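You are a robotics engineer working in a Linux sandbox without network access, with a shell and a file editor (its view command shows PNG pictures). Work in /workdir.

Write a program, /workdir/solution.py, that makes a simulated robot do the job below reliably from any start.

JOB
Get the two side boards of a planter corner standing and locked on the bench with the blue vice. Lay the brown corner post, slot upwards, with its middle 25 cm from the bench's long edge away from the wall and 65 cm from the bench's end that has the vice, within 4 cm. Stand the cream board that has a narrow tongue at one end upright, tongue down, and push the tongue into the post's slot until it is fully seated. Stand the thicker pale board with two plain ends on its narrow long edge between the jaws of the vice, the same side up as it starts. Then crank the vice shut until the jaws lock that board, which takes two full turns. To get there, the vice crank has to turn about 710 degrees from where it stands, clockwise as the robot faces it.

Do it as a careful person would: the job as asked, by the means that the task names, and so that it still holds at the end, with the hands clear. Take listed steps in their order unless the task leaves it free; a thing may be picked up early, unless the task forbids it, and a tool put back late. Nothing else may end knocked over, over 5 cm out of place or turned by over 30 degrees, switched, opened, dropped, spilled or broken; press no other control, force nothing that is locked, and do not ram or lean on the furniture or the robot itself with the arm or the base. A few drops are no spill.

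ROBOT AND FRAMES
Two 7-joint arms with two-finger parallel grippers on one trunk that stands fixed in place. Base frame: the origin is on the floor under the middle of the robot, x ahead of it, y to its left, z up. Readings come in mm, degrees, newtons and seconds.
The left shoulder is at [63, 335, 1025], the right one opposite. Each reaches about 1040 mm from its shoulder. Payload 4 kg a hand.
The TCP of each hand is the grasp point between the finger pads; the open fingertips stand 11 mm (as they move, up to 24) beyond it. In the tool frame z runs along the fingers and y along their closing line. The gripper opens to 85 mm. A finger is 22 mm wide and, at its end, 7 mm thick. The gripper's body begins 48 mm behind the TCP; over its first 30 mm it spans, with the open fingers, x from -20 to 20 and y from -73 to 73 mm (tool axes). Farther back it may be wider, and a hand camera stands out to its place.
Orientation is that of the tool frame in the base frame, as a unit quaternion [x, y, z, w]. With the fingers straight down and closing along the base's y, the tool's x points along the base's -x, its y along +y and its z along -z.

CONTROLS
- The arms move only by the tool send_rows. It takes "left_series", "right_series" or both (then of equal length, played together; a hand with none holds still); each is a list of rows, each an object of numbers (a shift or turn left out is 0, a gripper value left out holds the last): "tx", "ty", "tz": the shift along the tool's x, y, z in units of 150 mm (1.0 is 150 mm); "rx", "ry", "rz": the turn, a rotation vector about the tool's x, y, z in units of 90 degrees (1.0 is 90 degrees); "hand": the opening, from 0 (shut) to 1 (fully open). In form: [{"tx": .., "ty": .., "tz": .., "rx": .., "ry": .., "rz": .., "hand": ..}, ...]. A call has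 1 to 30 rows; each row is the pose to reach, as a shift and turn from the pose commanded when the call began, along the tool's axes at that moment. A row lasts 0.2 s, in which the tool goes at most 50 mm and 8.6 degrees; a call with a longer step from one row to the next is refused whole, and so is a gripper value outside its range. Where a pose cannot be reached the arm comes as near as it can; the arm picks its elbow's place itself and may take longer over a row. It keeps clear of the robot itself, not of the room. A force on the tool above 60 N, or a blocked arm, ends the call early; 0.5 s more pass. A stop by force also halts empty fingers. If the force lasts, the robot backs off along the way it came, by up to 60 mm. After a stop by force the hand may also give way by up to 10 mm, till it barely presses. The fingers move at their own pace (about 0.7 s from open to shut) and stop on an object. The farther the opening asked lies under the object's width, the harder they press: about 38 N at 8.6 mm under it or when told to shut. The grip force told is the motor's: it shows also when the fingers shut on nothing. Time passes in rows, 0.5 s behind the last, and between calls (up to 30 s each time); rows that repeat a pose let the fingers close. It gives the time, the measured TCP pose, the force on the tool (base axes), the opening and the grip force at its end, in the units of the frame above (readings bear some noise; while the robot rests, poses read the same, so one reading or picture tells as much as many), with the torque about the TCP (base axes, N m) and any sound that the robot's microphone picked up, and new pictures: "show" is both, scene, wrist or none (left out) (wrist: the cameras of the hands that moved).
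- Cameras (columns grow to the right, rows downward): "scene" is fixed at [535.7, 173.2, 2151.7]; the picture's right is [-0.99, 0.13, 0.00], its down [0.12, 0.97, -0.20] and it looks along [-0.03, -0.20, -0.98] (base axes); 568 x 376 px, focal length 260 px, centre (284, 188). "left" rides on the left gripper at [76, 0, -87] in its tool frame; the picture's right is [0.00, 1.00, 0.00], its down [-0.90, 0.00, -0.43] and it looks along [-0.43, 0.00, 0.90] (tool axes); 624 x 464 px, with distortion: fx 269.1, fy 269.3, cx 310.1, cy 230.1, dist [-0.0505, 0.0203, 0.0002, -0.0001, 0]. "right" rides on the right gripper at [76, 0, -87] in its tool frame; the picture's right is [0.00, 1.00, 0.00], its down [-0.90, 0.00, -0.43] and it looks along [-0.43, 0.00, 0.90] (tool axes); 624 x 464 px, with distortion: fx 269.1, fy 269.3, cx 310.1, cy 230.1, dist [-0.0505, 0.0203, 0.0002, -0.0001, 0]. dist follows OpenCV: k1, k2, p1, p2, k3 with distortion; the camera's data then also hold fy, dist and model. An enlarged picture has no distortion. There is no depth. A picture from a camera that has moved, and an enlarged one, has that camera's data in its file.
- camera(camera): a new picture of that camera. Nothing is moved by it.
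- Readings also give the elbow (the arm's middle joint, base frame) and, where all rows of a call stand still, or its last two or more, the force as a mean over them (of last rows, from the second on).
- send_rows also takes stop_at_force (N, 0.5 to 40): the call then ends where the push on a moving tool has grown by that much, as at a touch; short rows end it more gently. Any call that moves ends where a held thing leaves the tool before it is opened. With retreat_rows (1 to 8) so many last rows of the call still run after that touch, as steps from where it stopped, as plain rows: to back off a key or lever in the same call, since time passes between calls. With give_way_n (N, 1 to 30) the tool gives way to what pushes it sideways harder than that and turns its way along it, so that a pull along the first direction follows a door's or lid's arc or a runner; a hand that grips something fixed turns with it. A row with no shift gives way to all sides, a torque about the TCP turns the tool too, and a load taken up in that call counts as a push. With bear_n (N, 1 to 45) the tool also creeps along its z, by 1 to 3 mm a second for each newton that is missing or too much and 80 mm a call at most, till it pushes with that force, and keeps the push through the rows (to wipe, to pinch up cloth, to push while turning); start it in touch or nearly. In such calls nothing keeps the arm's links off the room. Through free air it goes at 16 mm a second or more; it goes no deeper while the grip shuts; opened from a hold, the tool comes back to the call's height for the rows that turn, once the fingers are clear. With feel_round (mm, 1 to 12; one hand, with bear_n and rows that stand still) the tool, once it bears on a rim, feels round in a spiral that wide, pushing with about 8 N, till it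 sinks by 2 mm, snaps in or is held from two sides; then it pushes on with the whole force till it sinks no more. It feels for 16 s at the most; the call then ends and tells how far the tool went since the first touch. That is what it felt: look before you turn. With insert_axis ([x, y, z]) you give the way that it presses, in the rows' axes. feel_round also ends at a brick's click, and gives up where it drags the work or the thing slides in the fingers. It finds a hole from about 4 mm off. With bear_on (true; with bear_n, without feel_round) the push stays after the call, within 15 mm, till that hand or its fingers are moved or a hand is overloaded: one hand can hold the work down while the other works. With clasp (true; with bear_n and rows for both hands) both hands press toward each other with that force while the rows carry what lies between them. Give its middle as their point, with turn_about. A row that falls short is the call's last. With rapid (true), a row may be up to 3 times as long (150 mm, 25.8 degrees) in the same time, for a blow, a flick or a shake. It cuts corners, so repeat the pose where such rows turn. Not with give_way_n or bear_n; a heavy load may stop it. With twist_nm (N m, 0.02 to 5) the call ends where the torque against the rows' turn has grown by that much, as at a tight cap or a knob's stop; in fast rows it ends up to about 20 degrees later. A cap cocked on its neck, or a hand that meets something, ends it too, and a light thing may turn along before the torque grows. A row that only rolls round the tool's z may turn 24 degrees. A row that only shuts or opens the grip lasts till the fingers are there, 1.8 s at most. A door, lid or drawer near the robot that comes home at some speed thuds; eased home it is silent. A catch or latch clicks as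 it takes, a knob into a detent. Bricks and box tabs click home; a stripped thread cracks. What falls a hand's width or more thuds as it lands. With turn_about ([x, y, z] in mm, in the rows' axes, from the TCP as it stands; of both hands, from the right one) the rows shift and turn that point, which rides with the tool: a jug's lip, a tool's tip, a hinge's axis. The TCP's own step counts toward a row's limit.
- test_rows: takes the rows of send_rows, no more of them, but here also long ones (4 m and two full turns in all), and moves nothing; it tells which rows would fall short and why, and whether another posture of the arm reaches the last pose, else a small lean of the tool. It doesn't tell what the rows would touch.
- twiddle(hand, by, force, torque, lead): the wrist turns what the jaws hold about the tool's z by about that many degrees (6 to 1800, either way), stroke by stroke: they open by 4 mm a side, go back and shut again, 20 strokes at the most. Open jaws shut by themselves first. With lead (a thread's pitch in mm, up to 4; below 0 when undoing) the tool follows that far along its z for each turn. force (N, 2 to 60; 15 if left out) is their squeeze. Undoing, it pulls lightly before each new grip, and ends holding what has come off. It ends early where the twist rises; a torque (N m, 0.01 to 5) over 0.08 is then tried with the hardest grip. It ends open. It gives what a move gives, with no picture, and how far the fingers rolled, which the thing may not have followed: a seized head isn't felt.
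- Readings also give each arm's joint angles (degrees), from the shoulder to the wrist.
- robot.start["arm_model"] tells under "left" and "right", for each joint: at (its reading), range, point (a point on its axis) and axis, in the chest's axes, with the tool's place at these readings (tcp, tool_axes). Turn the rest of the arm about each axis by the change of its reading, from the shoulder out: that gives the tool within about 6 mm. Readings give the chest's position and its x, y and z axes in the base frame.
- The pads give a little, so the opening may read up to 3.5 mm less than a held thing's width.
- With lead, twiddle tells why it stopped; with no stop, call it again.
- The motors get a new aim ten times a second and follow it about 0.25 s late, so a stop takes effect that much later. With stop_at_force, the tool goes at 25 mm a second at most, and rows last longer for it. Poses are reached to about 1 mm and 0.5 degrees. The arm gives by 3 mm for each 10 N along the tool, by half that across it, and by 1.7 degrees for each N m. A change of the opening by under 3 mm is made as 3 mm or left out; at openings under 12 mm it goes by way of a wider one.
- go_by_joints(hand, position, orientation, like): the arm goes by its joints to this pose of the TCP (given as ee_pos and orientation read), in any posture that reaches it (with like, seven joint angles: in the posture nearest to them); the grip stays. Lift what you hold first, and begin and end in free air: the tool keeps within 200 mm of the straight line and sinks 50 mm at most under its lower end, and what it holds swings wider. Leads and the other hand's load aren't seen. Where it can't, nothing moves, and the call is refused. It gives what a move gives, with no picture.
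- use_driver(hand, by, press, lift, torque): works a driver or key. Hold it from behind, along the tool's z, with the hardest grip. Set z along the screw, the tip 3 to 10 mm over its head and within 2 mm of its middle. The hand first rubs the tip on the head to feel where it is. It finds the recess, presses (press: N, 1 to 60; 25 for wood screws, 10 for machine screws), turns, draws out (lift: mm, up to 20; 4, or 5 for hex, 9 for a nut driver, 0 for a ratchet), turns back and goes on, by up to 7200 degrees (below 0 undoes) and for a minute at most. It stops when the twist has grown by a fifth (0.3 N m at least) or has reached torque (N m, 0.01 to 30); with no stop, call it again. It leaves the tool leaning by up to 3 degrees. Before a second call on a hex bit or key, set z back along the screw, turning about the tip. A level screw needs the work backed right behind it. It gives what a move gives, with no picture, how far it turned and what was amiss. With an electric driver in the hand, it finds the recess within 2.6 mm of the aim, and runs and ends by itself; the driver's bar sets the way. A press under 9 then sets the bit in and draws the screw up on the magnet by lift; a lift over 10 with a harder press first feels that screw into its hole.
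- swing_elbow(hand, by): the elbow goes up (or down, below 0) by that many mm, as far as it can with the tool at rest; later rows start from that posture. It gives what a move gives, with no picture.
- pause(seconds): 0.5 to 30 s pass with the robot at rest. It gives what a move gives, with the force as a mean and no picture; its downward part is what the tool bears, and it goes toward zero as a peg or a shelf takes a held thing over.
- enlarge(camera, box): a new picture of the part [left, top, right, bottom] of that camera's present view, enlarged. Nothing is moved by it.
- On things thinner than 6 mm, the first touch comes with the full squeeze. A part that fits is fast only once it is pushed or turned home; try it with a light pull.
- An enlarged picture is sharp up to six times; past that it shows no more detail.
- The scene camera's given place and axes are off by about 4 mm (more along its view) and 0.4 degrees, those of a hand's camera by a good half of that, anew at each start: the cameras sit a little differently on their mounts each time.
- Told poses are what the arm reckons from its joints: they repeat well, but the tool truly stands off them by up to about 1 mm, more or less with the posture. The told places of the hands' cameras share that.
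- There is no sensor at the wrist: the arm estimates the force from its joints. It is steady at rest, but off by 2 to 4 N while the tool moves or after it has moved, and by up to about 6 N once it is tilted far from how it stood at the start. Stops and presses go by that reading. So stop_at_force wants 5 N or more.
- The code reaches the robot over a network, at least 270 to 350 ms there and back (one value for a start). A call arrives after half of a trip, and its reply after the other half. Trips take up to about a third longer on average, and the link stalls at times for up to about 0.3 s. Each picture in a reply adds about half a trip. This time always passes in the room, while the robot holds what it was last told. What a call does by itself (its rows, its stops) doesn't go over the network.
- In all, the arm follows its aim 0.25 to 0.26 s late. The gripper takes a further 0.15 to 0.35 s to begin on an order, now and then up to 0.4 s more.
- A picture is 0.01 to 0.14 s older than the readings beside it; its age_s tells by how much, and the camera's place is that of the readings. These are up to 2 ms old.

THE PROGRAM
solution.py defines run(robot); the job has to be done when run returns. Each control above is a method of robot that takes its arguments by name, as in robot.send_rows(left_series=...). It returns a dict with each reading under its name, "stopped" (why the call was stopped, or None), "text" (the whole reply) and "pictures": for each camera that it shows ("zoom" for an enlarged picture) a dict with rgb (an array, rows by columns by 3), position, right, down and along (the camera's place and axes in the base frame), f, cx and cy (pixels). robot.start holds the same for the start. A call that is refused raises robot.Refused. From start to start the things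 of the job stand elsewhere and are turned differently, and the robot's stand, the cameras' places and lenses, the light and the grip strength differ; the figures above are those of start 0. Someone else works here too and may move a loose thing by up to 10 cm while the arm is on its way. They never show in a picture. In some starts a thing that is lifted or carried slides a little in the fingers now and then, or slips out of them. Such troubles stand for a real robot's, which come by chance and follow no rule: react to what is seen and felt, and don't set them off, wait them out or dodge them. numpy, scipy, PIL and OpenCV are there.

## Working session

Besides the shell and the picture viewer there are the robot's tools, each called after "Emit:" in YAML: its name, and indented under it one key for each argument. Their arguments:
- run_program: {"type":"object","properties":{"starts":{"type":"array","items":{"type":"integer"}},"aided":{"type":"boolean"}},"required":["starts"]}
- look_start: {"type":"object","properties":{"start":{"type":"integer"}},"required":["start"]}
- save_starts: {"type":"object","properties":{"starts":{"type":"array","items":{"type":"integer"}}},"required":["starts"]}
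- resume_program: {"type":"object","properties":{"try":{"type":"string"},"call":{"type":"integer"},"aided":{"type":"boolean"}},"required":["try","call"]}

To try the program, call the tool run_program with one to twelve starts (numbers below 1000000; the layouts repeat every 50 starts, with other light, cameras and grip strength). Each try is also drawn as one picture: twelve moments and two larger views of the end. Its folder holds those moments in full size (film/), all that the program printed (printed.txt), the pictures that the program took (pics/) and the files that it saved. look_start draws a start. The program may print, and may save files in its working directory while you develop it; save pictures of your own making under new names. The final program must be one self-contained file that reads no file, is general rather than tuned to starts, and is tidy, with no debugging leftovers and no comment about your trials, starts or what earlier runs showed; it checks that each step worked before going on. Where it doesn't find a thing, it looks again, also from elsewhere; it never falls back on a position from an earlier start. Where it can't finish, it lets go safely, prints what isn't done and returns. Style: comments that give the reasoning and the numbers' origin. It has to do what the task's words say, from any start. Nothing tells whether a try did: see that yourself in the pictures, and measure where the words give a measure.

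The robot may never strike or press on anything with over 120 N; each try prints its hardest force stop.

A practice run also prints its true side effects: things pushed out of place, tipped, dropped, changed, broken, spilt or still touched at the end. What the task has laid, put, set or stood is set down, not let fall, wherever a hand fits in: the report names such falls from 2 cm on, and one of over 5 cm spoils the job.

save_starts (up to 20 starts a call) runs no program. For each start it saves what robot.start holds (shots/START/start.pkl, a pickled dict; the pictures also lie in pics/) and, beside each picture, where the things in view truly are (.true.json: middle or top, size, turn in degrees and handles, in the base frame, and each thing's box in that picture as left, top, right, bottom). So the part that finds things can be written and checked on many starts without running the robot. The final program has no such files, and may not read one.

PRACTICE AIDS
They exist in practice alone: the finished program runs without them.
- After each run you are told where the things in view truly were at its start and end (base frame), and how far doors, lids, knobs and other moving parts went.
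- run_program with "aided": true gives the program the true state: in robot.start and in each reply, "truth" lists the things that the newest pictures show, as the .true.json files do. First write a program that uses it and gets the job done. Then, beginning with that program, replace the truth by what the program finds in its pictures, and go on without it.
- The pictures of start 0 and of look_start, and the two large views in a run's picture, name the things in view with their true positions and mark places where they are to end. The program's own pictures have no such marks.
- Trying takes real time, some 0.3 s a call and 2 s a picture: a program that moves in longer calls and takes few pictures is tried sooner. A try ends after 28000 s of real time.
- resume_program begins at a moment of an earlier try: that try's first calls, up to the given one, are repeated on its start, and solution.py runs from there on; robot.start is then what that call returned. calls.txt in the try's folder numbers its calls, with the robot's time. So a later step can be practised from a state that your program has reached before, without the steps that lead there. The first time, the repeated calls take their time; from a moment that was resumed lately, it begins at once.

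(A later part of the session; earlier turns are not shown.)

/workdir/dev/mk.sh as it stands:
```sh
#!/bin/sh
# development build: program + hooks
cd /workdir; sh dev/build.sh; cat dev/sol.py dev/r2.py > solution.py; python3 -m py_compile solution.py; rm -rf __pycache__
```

```bash
cd /workdir; cat src/p7*.py src/p8*.py
```

```text
# ---------------------------------------------------------------------------- looking

class Workplace:
    """The robot's two arms and what they know of the bench."""

    def __init__(self, robot):
        self.robot = robot
        self.arms = [Arm(robot, "left"), Arm(robot, "right")]
        self.facing = 0.0               # the way across the bench, once that is known
        self.scene_error = np.zeros(3)
        self.world = None
        self.crank = None

    def park(self, arm):
        """Swing an arm out along the bench's edge, clear of the other arm and the scene camera."""
        yaw = np.clip(self.facing + 90 * np.sign(arm.shoulder[1]), -130, 130)
        yaw = np.sign(arm.shoulder[1]) * max(90, abs(yaw))
        arm.travel(shift(*arm.shoulder[:2]) @ turn(z=yaw) @ hand_pose(340, 0, TRAVEL_Z, 0, 0))

    def send_out(self, arm, pose, posture=None):
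        for other in self.arms:
            if other is not arm:
                self.park(other)
        arm.travel(pose, posture)

    def scene(self):
        for arm in self.arms:
            self.park(arm)
        view = View(self.robot.camera(camera="scene")["pictures"]["scene"])
        view.move(-self.scene_error)
        return view

    def views_of(self, point):
        """Three views of a point by the nearer hand, from places some 20 cm apart."""
        arm = min(self.arms, key=lambda arm: np.linalg.norm(point - arm.shoulder))
        for aside, back in ((0, 60), (20, 120), (-20, 120)):
            self.send_out(arm, arm.viewpoint(point, aside, back))
            yield arm.look()

    def find_vice_roughly(self):
        """In the first picture, else with the arms out of the way, else with the hand cameras."""
        def views():
            yield View(self.robot.start["pictures"]["scene"])
            yield self.scene()
            for y in (-450, 0, 450):
                yield next(self.views_of(np.array([600, y, BENCH_Z])))

        grid = Grid(shift(z=BENCH_Z), 0, 1000, -900, 900, 7.0)
        for view in views():
            if fit := find_vice(view, grid):
                return fit.pose
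        raise Trouble("the vice is nowhere to be seen")

    def survey(self):
        """Find the vice, the bench's edges, the three parts and the room between the rest."""
        vice = self.find_vice_roughly()
        self.facing = heading(vice[:, 0])
        scene = self.scene()
        views = []
        for view in self.views_of(apply(vice, (-60, 60, 0))):
            views.append(view)
            if fit := find_vice(view, Grid(vice, -300, 300, -300, 300, 5.0)):
                break
        else:
            raise Trouble("the hand cameras do not find the vice")
        vice = fit.pose
        # The scene camera is off by up to 15 mm on the bench; the vice shows by how much.
        seen = fit_edges(scene, VICE, vice, level(20, 2))
        if seen.support > 0.6:
            self.scene_error += place_of(seen.pose) - place_of(vice)
            scene.move(place_of(vice) - place_of(seen.pose))

        # The vice is bolted on square and flush with the front edge; the end is searched widely.
        bench = vice @ shift(VICE_BASE[0], -200)
        support = 0
        for view, spans in ((scene, (30, 90, 0, 0, 0, 3)), (views[-1], (10, 90, 0, 0, 0, 0.2))):
            fit = fit_edges(view, BENCH, bench, spans, [(VICE, vice)], pivot=vice)
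            if fit.support > 0.5:
                bench, support = fit.pose, fit.support
        if not support:
            raise Trouble("the bench's edges are not to be seen")

        self.crank = find_crank([scene, *views], vice)
        self.world = World(Clutter(bench), {BENCH: bench, VICE: vice, CRANK_SWEEP: vice,
                                            **{arm.column: shift(*arm.shoulder) for arm in self.arms}})
        for part in NAMES:
            self.find(part, scene, views)
        for view in (scene, *views):
            self.world.clutter.carve(view, self.world.around())

    def spot(self, part, view, near=None):
        """Look for a lying part in a view: within 20 cm of a pose, or all over the bench."""
        bench = self.world[BENCH]
        if near is None:
            grid = Grid(bench, -150, BENCH_DEPTH, 0, 1700, 6.0)
        else:
            grid = Grid(shift(*near[:2, 3], BENCH_Z), -330, 330, -330, 330, 5.0)
        fit = find_part(view, part, bench, grid, self.world.around(part))
        return fit.pose if fit else None

    def hints(self, part, scene):
        """Where a part seems to lie: by the scene picture, then by hand views along the bench."""
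        yield self.spot(part, scene)
        for along in (450, 800, 1150):
            for view in self.views_of(apply(self.world[BENCH], (280, along, 0))):
                yield self.spot(part, view)

    def find(self, part, scene, views):
        """Find a part that lies as at the start, and make sure of it from close by."""
        for hint in self.hints(part, scene):
            for view in () if hint is None else self.views_of(place_of(hint)):
                views.append(view)
                if (pose := self.spot(part, view, hint)) is not None:
                    self.world.poses[part] = pose
                    return
        raise Trouble(f"the {NAMES[part]} is nowhere to be seen")

    def track(self, part, view, distance=12, angle=5):
        """Correct a part's pose by a hand camera's view; False if it is not within those spans."""
        pose, others = self.world[part], self.world.around(part)
        if not on_bench(part, pose) and not in_place(self.world, part):
            pose, _ = PoseSearch([view], part, self.world[BENCH], others).refine(pose[None].repeat(8, 0), (6, 4, 3))
        fit = fit_edges(view, part, pose, level(distance, angle), others)
        # Only a part on the bench can be shifted lengthwise, which its ends alone would show.
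        if fit.support < 0.5 or (fit.ends < 0.45 and on_bench(part, pose)):
            return False
        self.world.poses[part] = fit.pose
        return True

    def find_again(self, part, scene):
        """Find a part that has been moved or has fallen, however it rests now."""
        world, last = self.world, self.world[part]
        if in_place(world, part) and any(self.track(part, view) for view in self.views_of(place_of(last))):
            return
        del world.poses[part]
        for hint in itertools.chain([last], self.hints(part, scene)):
            if hint is None:
                continue
            views = list(self.views_of(place_of(hint)))
            search = PoseSearch(views, part, world[BENCH], world.around())
            lying = [pose for view in views[:2] if (pose := self.spot(part, view, hint)) is not None]
            pose, score = search.refine(np.array([*lying, *search.guesses(place_of(hint))]), (10, 8, 6, 4, 3, 2.5, 2.5))
            # A part that is there scores over 0.7, and the best of what merely looks like it 0.6.
            if score > 0.66:
                # Top and bottom look alike. The top is still up, or points the way the part toppled.
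                away = (place_of(pose) - place_of(last)) * (1, 1, 0)
                if pose[:3, 2] @ (last[:3, 2] + away / (2 * np.linalg.norm(away) + 1)) < 0:
                    pose = pose @ turn(x=180)
                world.poses[part] = settled(part, pose)
                self.track(part, views[0], 8, 3)
                return
        raise Trouble(f"the {NAMES[part]} is nowhere to be seen")

    def review(self, doubted):
        """Check in a scene picture that the loose parts lie where they did; else find them anew."""
        scene = self.scene()
        for part in NAMES:
            pose = self.world[part]
            moved = part in doubted
            if not moved and on_bench(part, pose) and abs(pose[2, 2]) > 0.5:
                seen = self.spot(part, scene, pose)
                moved = (seen is None or apart(seen, pose)[0] > 20
                         or abs(wrap(heading(seen[:, 0]) - heading(pose[:, 0]), 180)) > 8)
            if moved:
                self.find_again(part, scene)


# ---------------------------------------------------------------------------- the job

ROUNDS = 24         # the job takes four to seven steps, and a fall may add three
NEAR = 65.0         # from here the open fingers are just clear of a part, and take a last look
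SHUT_TURN = 710.0   # of the crank, as the job says
LOCKED = 27.0       # N along the handle's way; turning it freely takes half of that at most


class Job(Workplace):

    def __init__(self, robot):
        super().__init__(robot)
        self.turned = 0.0
        self.locked = False

    def follow(self, part, view, distance, angle):
        if not self.track(part, view, distance, angle):
            raise Trouble(f"the {NAMES[part]} is not where it was")

    def take(self, plan):
        """Come down to the part in two stages, with a look after each, and shut the fingers."""
        arm, part, grip = plan.arm, plan.part, plan.grip

        def short_of_grasp(*distances):
            return [self.world[part] @ grip.entry @ shift(z=-distance) for distance in distances]

        self.send_out(arm, plan.approach(self.world)[0], plan.posture)
        if arm.feel(*short_of_grasp(HOVER)):
            raise Trouble(f"the hand met something on its way to the {NAMES[part]}")
        self.follow(part, arm.look(), 12, 5)
        if (plan.check(self.world, arm.joints) == np.inf
                or not arm.can_follow([*short_of_grasp(0), *plan.carry[:-1:3], plan.carry[-1], plan.over(0)])):
            raise Trouble(f"the {arm.side} arm can't make that way with the {NAMES[part]}")
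        arm.set_fingers(grip.opening)
        if arm.feel(*short_of_grasp(HOVER, NEAR)):
            raise Trouble(f"the hand met something over the {NAMES[part]}")
        self.follow(part, arm.look(), 4, 2)
        if arm.feel(*short_of_grasp(NEAR, 0)):
            raise Trouble(f"the fingers did not get round the {NAMES[part]}")
        arm.set_fingers(0)
        if grip.drawn is not grip.entry:
            arm.send(line(arm.ordered, self.world[part] @ grip.drawn, 6.0), arm.ordered)
        if not self.holds(plan):
            raise Trouble(f"the fingers shut to {arm.opening:.0f} mm on the {NAMES[part]}")
        if plan.base is POST:
            # While the part still lies level on the bench, one look tells the hold exactly.
            fit = fit_edges(arm.look(), part, self.world[part], level(5, 2), self.world.around(part))
            plan.grip = replace(grip, tool=invert(fit.pose) @ arm.pose)
            self.world.poses[part] = fit.pose

    @staticmethod
    def holds(plan):
        """The pads give by up to 3.5 mm."""
        return abs(plan.arm.opening - np.abs(plan.grip.tool[:3, 1]).round() @ plan.part.size) < 5

    def see_held(self, plan):
        """A part can slide and tip between the pads: look how it sits now, and return the view."""
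        arm, part = plan.arm, plan.part
        view = arm.look()
        pivot = shift(*place_of(arm.pose) - place_of(plan.held())) @ plan.held()
        spans = (15, 0, 15, 0, 12, 0) if abs(plan.grip.tool[1, 1]) > 0.5 else (15, 15, 0, 0, 0, 12)
        fit = fit_edges(view, part, plan.held(), spans, self.world.around(part), pivot)
        if not self.holds(plan) or fit.support < 0.5:
            raise Trouble(f"the {NAMES[part]} does not sit in the hand as it should")
        plan.grip = replace(plan.grip, tool=invert(fit.pose) @ arm.pose)
        return view

    def see_slot(self, plan, view):
        """Measure the slot in the same picture as the tongue, so that the camera's errors cancel."""
        before = self.world[POST]
        others = [*self.world.around(TONGUED, POST), (TONGUED, plan.held())]
        fit = fit_edges(view, SLOT, before, level(8, 3), others)
        if fit.support < 0.6:
            raise Trouble("the slot is not to be seen under the tongue")
        self.world.poses[POST] = fit.pose
        plan.goal = fit.pose @ invert(before) @ plan.goal

    @staticmethod
    def set_down(plan):
        """Lower the part until it bears. One that has tipped in the fingers levels itself then."""
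        if not plan.arm.feel(plan.over(-30)) or plan.height() > 22:
            raise Trouble(f"the {NAMES[plan.part]} does not go down into its place")

    def seat(self, plan):
        """Line the tongue up just over the slot and push it home. If it lands on the rim, try beside."""
        arm, rim = plan.arm, TONGUE_LENGTH + 8
        self.see_held(plan)
        arm.move(plan.over(plan.height()), plan.over(HEADROOM[POST]))
        for beside in ((0, 0), (0, BEVEL), (0, -BEVEL), (BEVEL, 0), (-BEVEL, 0)):
            for _ in range(3):
                arm.feel(plan.over(rim))
                self.see_slot(plan, self.see_held(plan))
                if apart(arm.pose, plan.over(plan.height()))[0] < 1.5:
                    break
            seated = plan.goal @ shift(0, *beside) @ plan.grip.tool
            way = [shift(z=rim - 3) @ seated, shift(z=-25) @ seated]
            # The tongue may catch on its bevel or rub, so push until that gains no more. The
            # board would slide through the fingers at about 0.7 of their squeeze.
            for _ in range(5):
                before = plan.height()
                arm.feel(*way, force=max(10, arm.squeeze / 2), step=3.0)
                if before - plan.height() < 1 or plan.height() < -2:
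                    break
                way = way[-1:]
            if not self.holds(plan):
                break
            if plan.height() < 2.5:
                return
            arm.move(shift(z=rim - plan.height()) @ arm.pose, step=8)
        raise Trouble("the tongue does not go down into the slot")

    def let_go(self, plan):
        """Open the fingers no wider than there is room for, and draw them off."""
        arm = plan.arm
        self.world = self.world.after(plan.part, plan.goal)
        arm.relax()
        arm.set_fingers(plan.part.size[1] + 6 if plan.base is VICE else plan.grip.opening)
        arm.move(arm.pose @ shift(z=-HOVER), step=15)
        arm.set_fingers(OPEN)

    def transfer(self, plan):
        arm, part = plan.arm, plan.part
        self.take(plan)
        try:
            arm.move(plan.carry[0], step=15)
            arm.move(*plan.carry[1:], step=15 if plan.grip.drags else 45)
            if plan.base is POST:
                self.seat(plan)
            elif not plan.grip.drags:
                self.set_down(plan)
        except Trouble:
            if self.holds(plan):
                self.put_back(plan)
            self.world.poses[part] = plan.held()
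            self.world.fallen.add(part)
            raise
        self.let_go(plan)
        self.follow(part, arm.look(), 25, 10)

    @staticmethod
    def put_back(plan):
        """Carry the part back the way it came if that can be done, and lower it until it bears."""
        arm = plan.arm
        if plan.grip.drawn is plan.grip.entry:
            nearest = np.argmin([apart(arm.pose, pose)[0] for pose in plan.carry])
            arm.go(*plan.carry[nearest::-1])
        if Job.holds(plan):
            arm.feel(shift(z=BENCH_Z - arm.pose[2, 3]) @ arm.pose)

    def back_off(self, arm):
        """After a failed step: open, leave along the fingers, and rise."""
        if arm.pose[2, 3] < TRAVEL_Z - 10:
            arm.relax()
            if arm.squeeze > 10:
                arm.set_fingers(max(arm.opening + 15, 60))
            arm.go(arm.in_reach(arm.pose @ shift(z=-NEAR)), step=15)
            arm.rise()
        arm.set_fingers(OPEN)

    def crank_angle(self, plan, expected):
        """The crank's angle by the hand that holds it, counting the turns as expected."""
        _, y, z = place_of(invert(self.world[VICE]) @ plan.arm.pose @ invert(plan.tool))
        return expected + wrap(np.degrees(np.arctan2(-y, z - CRANK_Z)) - expected)

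    def take_handle(self, plan):
        arm, world = plan.arm, self.world
        hover = plan.at(world, self.crank) @ shift(z=-HOVER)
        self.send_out(arm, arm.raised(hover), plan.posture)
        arm.move(hover)
        angle = find_crank([arm.look()], world[VICE])
        if angle is None or abs(wrap(angle - self.crank)) > 20:
            raise Trouble("the crank's handle is not to be seen under the hand")
        self.crank += wrap(angle - self.crank)
        grasp = plan.at(world, self.crank)
        circle = [plan.at(world, self.crank + more) for more in range(0, 361, 45)]
        if not arm.can_follow(circle):
            raise Trouble(f"the {arm.side} arm can't go round with the crank")
        arm.move(grasp @ shift(z=-NEAR))
        if arm.feel(grasp):
            raise Trouble("the fingers did not get round the crank's handle")
        idle = arm.force
        arm.set_fingers(0)
        if abs(arm.opening - HANDLE_WIDTH) > 5:
            raise Trouble(f"the fingers shut to {arm.opening:.0f} mm on the crank's handle")
        return idle

    def shut_vice(self, plan):
        """Lead the handle round: briskly at first, then in small steps until it goes hard."""
        arm, world = plan.arm, self.world
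        idle = self.take_handle(plan)
        led = self.crank = self.crank_angle(plan, self.crank)

        def lead_on(by):
            angles = np.linspace(led, led + by, int(abs(by) // 8) + 2)[1:]
            arm.send([plan.at(world, angle) for angle in angles], plan.at(world, led))
            now = self.crank_angle(plan, led + by)
            self.turned, self.crank = self.turned + now - self.crank, now
            if arm.stopped or abs(arm.opening - HANDLE_WIDTH) > 5:
                raise Trouble(f"the hand lost the crank after {self.turned:.0f} degrees")
            onward = place_of(plan.at(world, now + 1)) - place_of(plan.at(world, now - 1))
            return led + by, (idle - arm.force) @ onward / np.linalg.norm(onward)

        # The force grows by 3 N a degree once the jaws meet the board.
        hard = False
        while not hard and self.turned < SHUT_TURN + 40:
            before = self.turned
            led, resistance = lead_on(np.clip(SHUT_TURN - 12 - self.turned, 3, 90))
            hard = resistance > LOCKED or (resistance > 20 and self.turned - before < 0.5)
        self.locked = hard and self.turned > SHUT_TURN - 25
        arm.relax()
        arm.set_fingers(OPEN)
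        arm.move(arm.pose @ shift(z=-HOVER), step=20)
        if not self.locked:
            raise Trouble(f"the vice has not locked after {self.turned:.0f} degrees")

    def undone(self):
        steps = {POST: "lay the post", TONGUED: "seat the tongued board", PLAIN: "stand the plain board in the vice"}
        undone = [step for part, step in steps.items() if not (self.world and in_place(self.world, part))]
        return undone if self.locked else [*undone, "lock the vice"]

    def move_a_part(self, banned):
        """Do the next transfer; return the things whose places are in doubt after it."""
        plan = plan_next(self.world, self.arms, banned) or (banned and plan_next(self.world, self.arms))
        if not plan:
            raise Trouble(f"no way is left to {self.undone()[0]}")
        attempt = (plan.arm, self.world[plan.part] @ plan.grip.entry, plan.over(0))
        try:
            self.transfer(plan)
            return []
        except Trouble as trouble:
            print(f"Trying again: {trouble}.")
            banned.append(attempt)
            self.back_off(plan.arm)
            return [plan.part, plan.base]

    def turn_the_crank(self, banned):
        plan = plan_cranking(self.world, self.arms, self.crank, self.crank + SHUT_TURN - self.turned, banned)
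        if not plan:
            raise Trouble("no way is left to hold the crank")
        try:
            self.shut_vice(plan)
        except Trouble as trouble:
            print(f"Trying again: {trouble}.")
            banned.append(plan)
            self.back_off(plan.arm)

    def work(self):
        """Look, plan one step and do it, until nothing is left. A way that fails yields to others."""
        self.survey()
        banned_transfers, banned_holds = [], []
        for _ in range(ROUNDS):
            if not self.undone():
                return
            if self.undone() == ["lock the vice"]:
                self.turn_the_crank(banned_holds)
                self.review([])
            else:
                self.review(self.move_a_part(banned_transfers))


def run(robot):
    job = Job(robot)
    try:
        job.work()
    except (Trouble, robot.Refused) as trouble:
        print(f"Giving up: {trouble}.")
        for arm in job.arms:
            job.back_off(arm)
    undone = job.undone()
    print(f"Not done: {', '.join(undone)}." if undone else "The job is done.")
```

```bash
cd /workdir; sh dev/mk.sh; cat dev/lg.sh; cat dev/t10.py; cat dev/t22.py; cat dev/t23.py; cat dev/par.sh; ls runs | tail -5
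```

```text
#!/bin/sh
# lg.sh run [from-call to-call] : short log, or full log between calls
d=$(ls -d /workdir/runs/$1* | tail -1)
if [ -z "$2" ]; then grep -v "^.\{6,11\}   [lr] " $d/log.txt | grep -v "find_vice\| survey \| spot " | cut -c1-165
else awk -v a=$2 -v b=$3 '{c=substr($2,2)+0; if(c>=a&&c<=b) print}' $d/log.txt | sed "s/the force on the tool changed by as much as was asked; the commanded pose now lies on the row's line, as far along as the tool got/TOUCH/; s/{'stop_at_force': 10}/feel/" | cut -c1-200; fi
from viz import *
import sys
def chain(w,arms,n=10):
    out=''; t0=time.time()
    for k in range(n):
        if all(in_place(w,p) for p in NAMES): break
        p=plan_next(w,arms); out+=' | '+say(p)
        if p is None: out+=' FAIL'; break
        w=w.after(p.part,p.goal)
    else: out+=' LOOP'
    return out+' %.0fs'%(time.time()-t0)
if __name__=='__main__':
  for s in eval(sys.argv[1]):
    w,arms=true_world(s); print('%2d '%s+chain(w,arms),flush=True)
# random troubles: kind 0 = a part moved by 5-10 cm at the start, kind 1 = tongued flat beside the laid post
from viz import *
from t10 import chain
def state(k):
    s,kind=k%40,k//40%2; rng=np.random.default_rng(k); w,arms=true_world(s)
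    if kind==0:
        part=plan_next(w,arms).part
        while True:
            a=rng.uniform(0,6.283); p=shift(*rng.uniform(50,100)*np.array([np.cos(a),np.sin(a)]))@w[part]
            if w.gap(part,[p],[part,BENCH])>10 and apply(invert(w[BENCH])@p,part.skin)[:,0].min()>0: return w.after(part,p),arms,NAMES[part][:2]
    while (p:=plan_next(w,arms)).base is not POST: w=w.after(p.part,p.goal)
    while True:
        p=shift(*w[POST][:2,3]+rng.normal(0,110,2),865)@turn(z=rng.uniform(0,360))
        if 1<w.gap(TONGUED,[p],[TONGUED,BENCH]) and POST.distance(w[POST],apply(p,TONGUED.skin)).min()<30 and apply(invert(w[BENCH]),p[:3,3])[0]>30:
            w=w.after(TONGUED,p); w.fallen.add(TONGUED); return w,arms,'fell'
if __name__=='__main__':
  for k in eval(sys.argv[1]):
    w,arms,what=state(k); print('%3d %s'%(k,what)+chain(w,arms),flush=True)
from viz import *
from t10 import chain
S={**pickle.load(open('/tmp/s1.pkl','rb')),**pickle.load(open('/tmp/s2.pkl','rb'))}
def load(k):
    w,arms=true_world(k%40); w.poses.update({KEYS[a]:p for a,p in S[k].items()}); return w,arms
if __name__=='__main__':
  for k in eval(sys.argv[1]):
    w,arms=load(k); print(k,chain(w,arms),flush=True)
export OMP_NUM_THREADS=1 OPENBLAS_NUM_THREADS=1
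python3 $1 "list($2)[0::2]" > /tmp/a.txt 2>&1 &  python3 $1 "list($2)[1::2]" > /tmp/b.txt 2>&1; wait; cat /tmp/a.txt /tmp/b.txt | sort -n -s -k1,1
021_start13
021_start14
021_start15
021_start16
021_start9
```

Emit:
run_program:
  starts: [2,8,9,10,11,12]
  aided: true

```text
start 2: the program ran to its end; ended at 385 s after 140 calls; force stops 0; side effects: none; picture: runs/022_start2/film.png
truly, at the start (base frame, mm): mortised post middle [643.0, 17.0, 882.0], turned -96.0 degrees; joinery bench top top [830.0, 500.0, 850.0], turned -90.0 degrees; tenoned rail middle [767.0, 276.0, 865.0], turned -76.0 degrees; mortise top [643.0, 17.0, 875.0], turned -96.0 degrees; door rail middle [917.0, -1.0, 885.0], turned 89.0 degrees; vice jaws top [586.0, -280.0, 900.0], turned -90.0 degrees; vice crank middle [399.0, -280.0, 974.0], turned to 0.0 degrees (shut 0.0, open 1800.0); vice jaw middle [536.0, -280.0, 930.0], slid to 0.0 (shut 0.0, open 50.0)
truly, at the end (base frame, mm): mortised post middle [705.0, 153.0, 882.0], turned -45.0 degrees; tenoned rail middle [705.0, 153.0, 976.0], turned -49.0 degrees; mortise top [705.0, 153.0, 875.0], turned -45.0 degrees; door rail middle [596.0, -280.0, 935.0], turned 90.0 degrees; vice crank middle [399.0, -275.0, 974.0], turned to 714.0 degrees (shut 0.0, open 1800.0)
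truly, parts that move: vice crank turns from 0 (shut) to 1800 (open) degrees: 0 at the start, 0 to 714 on the way, 714 at the end; vice jaw slides from 0 (shut) to 50 (open) mm: 0 at the start, 0 to 19.8 on the way, 19.8 at the end; radio tuning knob turns from 0 (shut) to 270 (open) degrees: 0 at the start, 0 to 0 on the way, 0 at the end; radio volume knob turns from 0 (shut) to 270 (open) degrees: 0 at the start, 0 to 0 on the way, 0 at the end
The job is done.
plbR8.3 t30 x-5 l35 h62 | pobL2.7 t-15 x0 h0 | toSL1.6 t35 x-15 h97 | plVR0.5 t0 x0 h45 | crank left 0.6 [0.42, -0.31, -0.85] sim 384 s, 140 calls, 27 pics

start 8: the program ran to its end; ended at 598 s after 220 calls; force stops 0; side effects: none; picture: runs/022_start8/film.png
truly, at the start (base frame, mm): mortised post middle [593.0, 267.0, 882.0], turned -98.0 degrees; joinery bench top top [780.0, 450.0, 850.0], turned -90.0 degrees; tenoned rail middle [559.0, 529.0, 865.0], turned -171.0 degrees; mortise top [593.0, 267.0, 875.0], turned -98.0 degrees; door rail middle [652.0, -28.0, 885.0], turned 0.0 degrees; vice jaws top [536.0, -330.0, 900.0], turned -90.0 degrees; vice crank middle [349.0, -330.0, 974.0], turned to 0.0 degrees (shut 0.0, open 1800.0); vice jaw middle [486.0, -330.0, 930.0], slid to 0.0 (shut 0.0, open 50.0)
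truly, at the end (base frame, mm): mortised post middle [656.0, 102.0, 882.0], turned -176.0 degrees; joinery bench top top [780.0, 450.0, 850.0], turned -90.0 degrees; tenoned rail middle [656.0, 102.0, 976.0], turned -70.0 degrees; door rail middle [546.0, -330.0, 935.0], turned 90.0 degrees; vice crank middle [349.0, -326.0, 974.0], turned to 714.7 degrees (shut 0.0, open 1800.0)
truly, parts that move: vice crank turns from 0 (shut) to 1800 (open) degrees: 0 at the start, 0 to 714.7 on the way, 714.7 at the end; vice jaw slides from 0 (shut) to 50 (open) mm: 0 at the start, 0 to 19.9 on the way, 19.9 at the end; wax warmer switch turns from 0 (shut) to 90 (open) degrees: 0 at the start, 0 to 0 on the way, 0 at the end; radio volume knob turns from 0 (shut) to 270 (open) degrees: 0 at the start, 0 to 0 on the way, 0 at the end; radio tuning knob turns from 0 (shut) to 270 (open) degrees: 0 at the start, 0 to 0 on the way, 0 at the end
Trying again: the tongued board is not where it was.
The job is done.
pobL4.4 t0 x0 h0 | tobL1.3 t0 x0 h0 | tobL1.2 t0 x0 h0 | toSL0.7 t35 x-15 h139 | tobL3.2 t30 x-4 h1 | toSL0.8 t35 x-15 h137 | plVR1.3 t15 x-3 h60 | crank left 0.8 [0.42, -0.58, -0.69] sim 597 s, 220 calls, 46 pics

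start 9: the program ran to its end; ended at 341 s after 128 calls; force stops 0; side effects: none; picture: runs/022_start9/film.png
truly, at the start (base frame, mm): mortised post middle [413.0, 470.0, 882.0], turned 92.0 degrees; joinery bench top top [233.0, 940.0, 850.0], turned -45.0 degrees; tenoned rail middle [230.0, 712.0, 865.0], turned -50.0 degrees; mortise top [413.0, 470.0, 875.0], turned 92.0 degrees; door rail middle [523.0, 729.0, 885.0], turned 170.0 degrees; vice jaws top [612.0, 216.0, 900.0], turned -45.0 degrees; vice crank middle [480.0, 84.0, 974.0], turned to 0.0 degrees (shut 0.0, open 1800.0); vice jaw middle [577.0, 181.0, 930.0], slid to 0.0 (shut 0.0, open 50.0)
truly, at the end (base frame, mm): mortised post middle [391.0, 607.0, 882.0], turned 45.0 degrees; joinery bench top top [233.0, 940.0, 850.0], turned -45.0 degrees; tenoned rail middle [391.0, 606.0, 976.0], turned 135.0 degrees; door rail middle [619.0, 223.0, 935.0], turned 135.0 degrees; vice jaws top [612.0, 216.0, 900.0], turned -45.0 degrees; vice crank middle [477.0, 88.0, 974.0], turned to 714.4 degrees (shut 0.0, open 1800.0)
truly, parts that move: vice crank turns from 0 (shut) to 1800 (open) degrees: 0 at the start, 0 to 714.4 on the way, 714.4 at the end; vice jaw slides from 0 (shut) to 50 (open) mm: 0 at the start, 0 to 19.8 on the way, 19.8 at the end; radio volume knob turns from 0 (shut) to 270 (open) degrees: 0 at the start, 0 to 0 on the way, 0 at the end; radio tuning knob turns from 0 (shut) to 270 (open) degrees: 0 at the start, 0 to 0 on the way, 0 at the end; wax warmer switch turns from 0 (shut) to 90 (open) degrees: 0 at the start, 0 to 0 on the way, 0 at the end
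The job is done.
plbL1.1 t0 x0 h0 | pobL1.2 t0 x0 h0 | toSL1.0 t35 x-15 h129 | plVL0.7 t0 x0 h45 | crank left 0.5 [0.42, -0.0, -0.91] sim 340 s, 128 calls, 27 pics

start 10: the program ran to its end; ended at 694 s after 232 calls; force stops 0; side effects: none; picture: runs/022_start10/film.png
truly, at the start (base frame, mm): mortised post middle [579.0, -33.0, 882.0], turned -32.0 degrees; joinery bench top top [830.0, 500.0, 850.0], turned -90.0 degrees; tenoned rail middle [502.0, 334.0, 865.0], turned 76.0 degrees; mortise top [579.0, -33.0, 875.0], turned -32.0 degrees; door rail middle [838.0, 196.0, 885.0], turned -148.0 degrees; vice jaws top [586.0, -280.0, 900.0], turned -90.0 degrees; vice crank middle [399.0, -280.0, 974.0], turned to 0.0 degrees (shut 0.0, open 1800.0); vice jaw middle [536.0, -280.0, 930.0], slid to 0.0 (shut 0.0, open 50.0)
truly, at the end (base frame, mm): mortised post middle [707.0, 155.0, 882.0], turned -30.0 degrees; joinery bench top top [830.0, 500.0, 850.0], turned -90.0 degrees; tenoned rail middle [707.0, 155.0, 976.0], turned -32.0 degrees; mortise top [707.0, 155.0, 875.0], turned -30.0 degrees; door rail middle [596.0, -276.0, 935.0], turned 90.0 degrees; vice crank middle [399.0, -275.0, 974.0], turned to 714.3 degrees (shut 0.0, open 1800.0)
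truly, parts that move: vice crank turns from 0 (shut) to 1800 (open) degrees: 0 at the start, 0 to 714.3 on the way, 714.3 at the end; vice jaw slides from 0 (shut) to 50 (open) mm: 0 at the start, 0 to 19.8 on the way, 19.8 at the end; radio volume knob turns from 0 (shut) to 270 (open) degrees: 0 at the start, 0 to 0 on the way, 0 at the end; radio tuning knob turns from 0 (shut) to 270 (open) degrees: 0 at the start, 0 to 0 on the way, 0 at the end; wax warmer switch turns from 0 (shut) to 90 (open) degrees: 0 at the start, 0 to 0 on the way, 0 at the end
Trying again: the plain board is not where it was.
Trying again: the left arm can't make that way with the tongued board.
Trying again: the left arm can't make that way with the tongued board.
The job is done.
plbL5.3 t30 x-70 drag h0 | plbL7.4 t45 x-73 drag h0 | pobL4.4 t-15 x0 h0 | tobL1.4 t0 x0 h0 | toSL1.8 t35 x-15 h102 | toSL2.0 t45 x-16 h104 | toSL2.2 t25 x-14 h97 | plVL3.5 t45 x-8 h90 | crank left 0.6 [0.42, -0.31, -0.85] sim 694 s, 232 calls, 48 pics

start 11: the program ran to its end; ended at 394 s after 133 calls; force stops 0; side effects: none; picture: runs/022_start11/film.png
truly, at the start (base frame, mm): mortised post middle [532.0, 67.0, 882.0], turned 78.0 degrees; joinery bench top top [830.0, 450.0, 850.0], turned -90.0 degrees; tenoned rail middle [617.0, 527.0, 865.0], turned 41.0 degrees; mortise top [532.0, 67.0, 875.0], turned 78.0 degrees; door rail middle [787.0, 62.0, 885.0], turned 29.0 degrees; vice jaws top [586.0, -330.0, 900.0], turned -90.0 degrees; vice crank middle [399.0, -330.0, 974.0], turned to 0.0 degrees (shut 0.0, open 1800.0); vice jaw middle [536.0, -330.0, 930.0], slid to 0.0 (shut 0.0, open 50.0)
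truly, at the end (base frame, mm): mortised post middle [702.0, 100.0, 882.0], turned 16.0 degrees; joinery bench top top [830.0, 450.0, 850.0], turned -90.0 degrees; tenoned rail middle [702.0, 99.0, 976.0], turned 18.0 degrees; door rail middle [596.0, -332.0, 935.0], turned 90.0 degrees; vice crank middle [399.0, -325.0, 974.0], turned to 714.1 degrees (shut 0.0, open 1800.0)
truly, parts that move: vice crank turns from 0 (shut) to 1800 (open) degrees: 0 at the start, 0 to 714.1 on the way, 714.1 at the end; vice jaw slides from 0 (shut) to 50 (open) mm: 0 at the start, 0 to 19.8 on the way, 19.8 at the end; wax warmer switch turns from 0 (shut) to 90 (open) degrees: 0 at the start, 0 to 0 on the way, 0 at the end; radio volume knob turns from 0 (shut) to 270 (open) degrees: 0 at the start, 0 to 0 on the way, 0 at the end; radio tuning knob turns from 0 (shut) to 270 (open) degrees: 0 at the start, 0 to 0 on the way, 0 at the end
Trying again: the plain board is not where it was.
The job is done.
plbR1.5 t30 x-5 h0 | pobL1.6 t15 x0 h0 | toSL1.0 t35 x-15 h138 | plVR1.9 t45 x-8 h59 | crank left 0.6 [0.42, -0.31, -0.85] sim 394 s, 133 calls, 28 pics

start 12: the program ran to its end; ended at 684 s after 238 calls; force stops 0; side effects: none; picture: runs/022_start12/film.png
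truly, at the start (base frame, mm): mortised post middle [645.0, 245.0, 882.0], turned 165.0 degrees; joinery bench top top [830.0, 450.0, 850.0], turned -90.0 degrees; tenoned rail middle [597.0, 531.0, 865.0], turned 126.0 degrees; mortise top [645.0, 245.0, 875.0], turned 165.0 degrees; door rail middle [897.0, 55.0, 885.0], turned -79.0 degrees; vice jaws top [586.0, -330.0, 900.0], turned -90.0 degrees; vice crank middle [399.0, -330.0, 974.0], turned to 0.0 degrees (shut 0.0, open 1800.0); vice jaw middle [536.0, -330.0, 930.0], slid to 0.0 (shut 0.0, open 50.0)
truly, at the end (base frame, mm): mortised post middle [702.0, 99.0, 882.0], turned -165.0 degrees; joinery bench top top [830.0, 450.0, 850.0], turned -90.0 degrees; tenoned rail middle [702.0, 99.0, 976.0], turned -141.0 degrees; door rail middle [596.0, -329.0, 935.0], turned -90.0 degrees; vice crank middle [399.0, -325.0, 974.0], turned to 714.3 degrees (shut 0.0, open 1800.0)
truly, parts that move: vice crank turns from 0 (shut) to 1800 (open) degrees: 0 at the start, 0 to 714.3 on the way, 714.3 at the end; vice jaw slides from 0 (shut) to 50 (open) mm: 0 at the start, 0 to 19.8 on the way, 19.8 at the end; wax warmer switch turns from 0 (shut) to 90 (open) degrees: 0 at the start, 0 to 0 on the way, 0 at the end; radio volume knob turns from 0 (shut) to 270 (open) degrees: 0 at the start, 0 to 0 on the way, 0 at the end; radio tuning knob turns from 0 (shut) to 270 (open) degrees: 0 at the start, 0 to 0 on the way, 0 at the end
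Trying again: the left hand was stopped (stopped in row 11 (left hand): the held thing left the tool; the commanded pose is now the measured one).
Trying again: the post does not go down into its place.
Trying again: the left hand was stopped (stopped in row 13 (left hand): the held thing left the tool; the commanded pose is now the measured one).
The job is done.
plbL6.8 t-30 x5 l-35 h2 | plbL1.0 t-30 x5 h0 | pobL1.5 t-15 x0 h0 | pobL1.6 t-15 x0 h0 | toSL1.1 t25 x-14 h131 | tobL1.7 t0 x0 h0 | toSL0.9 t35 x-15 h138 | plVR0.9 t0 x0 h60 | crank left 0.6 [0.42, -0.31, -0.85] sim 684 s, 238 calls, 51 pics
```

```bash
cd /workdir/dev; (sh par.sh t10.py 'range(40)' > /tmp/reg.txt 2>&1 &) ; sh lg.sh 022_start12; echo; sh lg.sh 022_start10 | grep -n "PLAN\|##\|test"
```

```text
   48 c14 PLAN plbL6.8 t-30 x5 l-35 h2 3s
   72 c20 fit 6 track plain sup 0.93 ends 0.93 by [0.5 2.  0. ] [ 0.   0.  -0.1] err [-0.3 -0.8  0. ] yaw 0.4 tilt 0/0.0
   78 c24 fit 7 track plain sup 0.92 ends 0.90 by [0.4 0.3 0. ] [0. 0. 0.] err [-0.6 -0.5  0. ] yaw 0.4 tilt 0/0.0
   91 c29 ## Trying again: the left hand was stopped (stopped in row 11 (left hand): the held thing left the tool; the commanded pose is now the measured one).
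  125 c44 fit 9 track plain sup 0.84 ends 0.90 by [ 0.5 -0.   0. ] [ 0.  -0.  -0.2] err [-0.3 -0.4  0. ] yaw 0.3 tilt 0/0.0
  125 c44 PLAN plbL1.0 t-30 x5 h0 2s
  169 c49 fit 12 track plain sup 0.78 ends 0.84 by [-0.1  0.  -0. ] [ 0.  -0.  -0.4] err [-0.3 -0.4  0. ] yaw -0.1 tilt 0/0.0
  175 c53 fit 13 track plain sup 0.78 ends 0.85 by [-0.2  0.1 -0. ] [-0.  0.  0.] err [-0.3 -0.7  0. ] yaw -0.1 tilt 0/0.0
  193 c62 fit 14 track plain sup 0.76 ends 0.85 by [1.  0.6 0. ] [ 0.   0.  -0.2] err [-0.4 -0.3  0. ] yaw 0.1 tilt 0/0.0
  204 c65 PLAN pobL1.5 t-15 x0 h0 4s
  227 c69 fit 16 track post sup 0.97 ends 0.95 by [0.4 0.3 0. ] [ 0.   0.  -0.1] err [ 0.1 -0.3  0.5] yaw -0.2 tilt 0/0.0
  233 c73 fit 17 track post sup 0.88 ends 0.48 by [-0.1 -0.   0. ] [0. 0. 0.] err [ 0.2 -0.3  0.5] yaw -0.2 tilt 0/0.0
  248 c80 ## Trying again: the post does not go down into its place.
  275 c92 fit 19 track post sup 0.95 ends 0.89 by [-0.1 -0.3 -0. ] [ 0. -0.  0.] err [0.1 0.7 0.5] yaw 0.1 tilt 0/0.0
  275 c92 PLAN pobL1.6 t-15 x0 h0 5s
  309 c96 fit 22 track post sup 0.93 ends 0.95 by [0.4 0.4 0. ] [-0.   0.  -0.1] err [-0.4  0.4  0.5] yaw 0.1 tilt 0/0.0
  314 c100 fit 23 track post sup 0.96 ends 0.95 by [0.1 0.4 0. ] [-0.  0. -0.] err [-0.6 -0.   0.5] yaw 0.1 tilt 0/0.0
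  333 c109 fit 24 track post sup 0.97 ends 0.95 by [1.4 0.  0. ] [ 0.   0.  -0.2] err [0.1 0.7 0.5] yaw -0.0 tilt 0/0.0
  343 c112 PLAN toSL1.1 t25 x-14 h131 1s
  363 c116 fit 26 track tongued sup 0.80 ends 0.85 by [1.5 1.3 0. ] [0.  0.  0.1] err [-1.5  1.2  0. ] yaw -0.4 tilt 0/0.0
  369 c120 fit 27 track tongued sup 0.82 ends 0.87 by [ 0.1 -0.   0. ] [0. 0. 0.] err [-1.5  1.3  0. ] yaw -0.4 tilt 0/0.0
  375 c123 fit 28 take tongued sup 0.82 ends 0.65 by [-0.8 -0.2  0. ] [ 0.  0. -0.] err [-0.9  0.7  0. ] yaw -0.4 tilt 0/0.0
  381 c125 ## Trying again: the left hand was stopped (stopped in row 13 (left hand): the held thing left the tool; the commanded pose is now the measured one).
  400 c132 fit 30 track post sup 0.91 ends 0.87 by [-0.1  1.3  0. ] [ 0.   0.  -0.1] err [ 0.6 -0.6  0.5] yaw -0.1 tilt 0/0.0
  412 c138 fit 31 track tongued sup 0.84 ends 0.90 by [ 0.  -0.6  0.1] [-0.1  0.   0.3] err [ 1.1 -0.  -0.1] yaw -1.8 tilt 22/19.9
  412 c138 PLAN tobL1.7 t0 x0 h0 2s
  451 c142 fit 34 track tongued sup 0.79 ends 0.77 by [0.1 0.2 0. ] [-0.  0.  0.] err [-0.4 -0.5 -0.9] yaw -2.9 tilt 22/22.3
  458 c146 fit 35 track tongued sup 0.81 ends 0.79 by [-0.1  0.2 -0.1] [ 0.  -0.  -0.1] err [-0.8 -0.3 -0.1] yaw -3.4 tilt 22/22.7
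  479 c155 fit 36 track tongued sup 0.77 ends 0.72 by [-1.3  0.4  0. ] [ 0.   0.  -0.2] err [-2.3 -0.3  0. ] yaw -0.2 tilt 0/0.0
  491 c158 PLAN toSL0.9 t35 x-15 h138 0s
  510 c162 fit 38 track tongued sup 0.80 ends 0.86 by [ 2.4 -0.6  0. ] [ 0.  0. -0.] err [0.1 0.5 0. ] yaw -0.3 tilt 0/0.0
  516 c166 fit 39 track tongued sup 0.80 ends 0.89 by [-0.3 -0.2  0. ] [0. 0. 0.] err [-0.1  0.2  0. ] yaw -0.2 tilt 0/0.0
  523 c169 fit 40 take tongued sup 0.85 ends 0.85 by [-0.5 -0.2  0. ] [ 0.  0. -0.] err [-0.4 -0.3  0. ] yaw -0.2 tilt 0/0.0
  529 c172 fit 41 see_held tongued sup 0.84 ends 0.83 by [-0.1  0.  -1.5] [ 0.  -1.1 -0. ] err [-0.3 -1.1  0.4] yaw 80.3 tilt 90/88.8
  533 c175 fit 42 see_held tongued sup 0.84 ends 0.82 by [-0.1 -0.   0. ] [ 0.  -0.5  0. ] err [ 0.6 -1.5  0.4] yaw 10.5 tilt 91/89.3
  533 c175 fit 42 see_slot slot sup 0.98 ends 0.96 by [ 0.8 -0.8  0. ] [0.  0.  0.2] err [-0.4  0.   0.5] yaw 0.1 tilt 0/0.0
  534 c177 fit 43 see_held tongued sup 0.83 ends 0.83 by [ 0.2  0.  -0.1] [0. 0. 0.] err [ 0.4 -1.8  0.3] yaw -1.7 tilt 92/90.0
  534 c177 fit 43 see_slot slot sup 0.97 ends 0.94 by [-0.2 -0.   0. ] [0. 0. 0.] err [-0.2  0.1  0.5] yaw 0.1 tilt 0/0.0
  547 c183 fit 44 track tongued sup 0.82 ends 0.64 by [ 0.   0.5 -0.1] [ 1.7 -0.  -0. ] err [-0.7 -0.1  0. ] yaw 64.4 tilt 90/90.0
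  557 c186 PLAN plVR0.9 t0 x0 h60 0s
  575 c190 fit 46 track plain sup 0.71 ends 0.68 by [ 0.1 -0.9  0. ] [0.  0.  0.3] err [0.  0.5 0. ] yaw 0.4 tilt 0/0.0
  581 c194 fit 47 track plain sup 0.70 ends 0.74 by [-0.   0.3  0. ] [ 0.   0.  -0.1] err [-0.1  0.2  0. ] yaw 0.4 tilt 0/0.0
  602 c203 fit 48 track plain sup 0.57 ends 0.55 by [0.7 0.8 0. ] [ 0.   0.  -0.5] err [ 0.3 -0.2  0. ] yaw 0.6 tilt 0/0.0
  611 c206 PLAN crank left 0.6 [0.42, -0.31, -0.85] 2s
  684 c238 ## The job is done.

1:   49 c13 PLAN plbL5.3 t30 x-70 drag h0 116s
4:  101 c22 ## Trying again: the plain board is not where it was.
6:  135 c37 PLAN plbL7.4 t45 x-73 drag h0 32s
10:  219 c59 PLAN pobL4.4 t-15 x0 h0 9s
14:  283 c81 PLAN tobL1.4 t0 x0 h0 6s
18:  342 c103 PLAN toSL1.8 t35 x-15 h102 2s
20:  364 c108 ## Trying again: the left arm can't make that way with the tongued board.
23:  400 c126 PLAN toSL2.0 t45 x-16 h104 1s
25:  436 c131 ## Trying again: the left arm can't make that way with the tongued board.
28:  472 c150 PLAN toSL2.2 t25 x-14 h97 1s
36:  556 c178 PLAN plVL3.5 t45 x-8 h90 1s
40:  619 c200 PLAN crank left 0.6 [0.42, -0.31, -0.85] 2s
41:  694 c232 ## The job is done.
```

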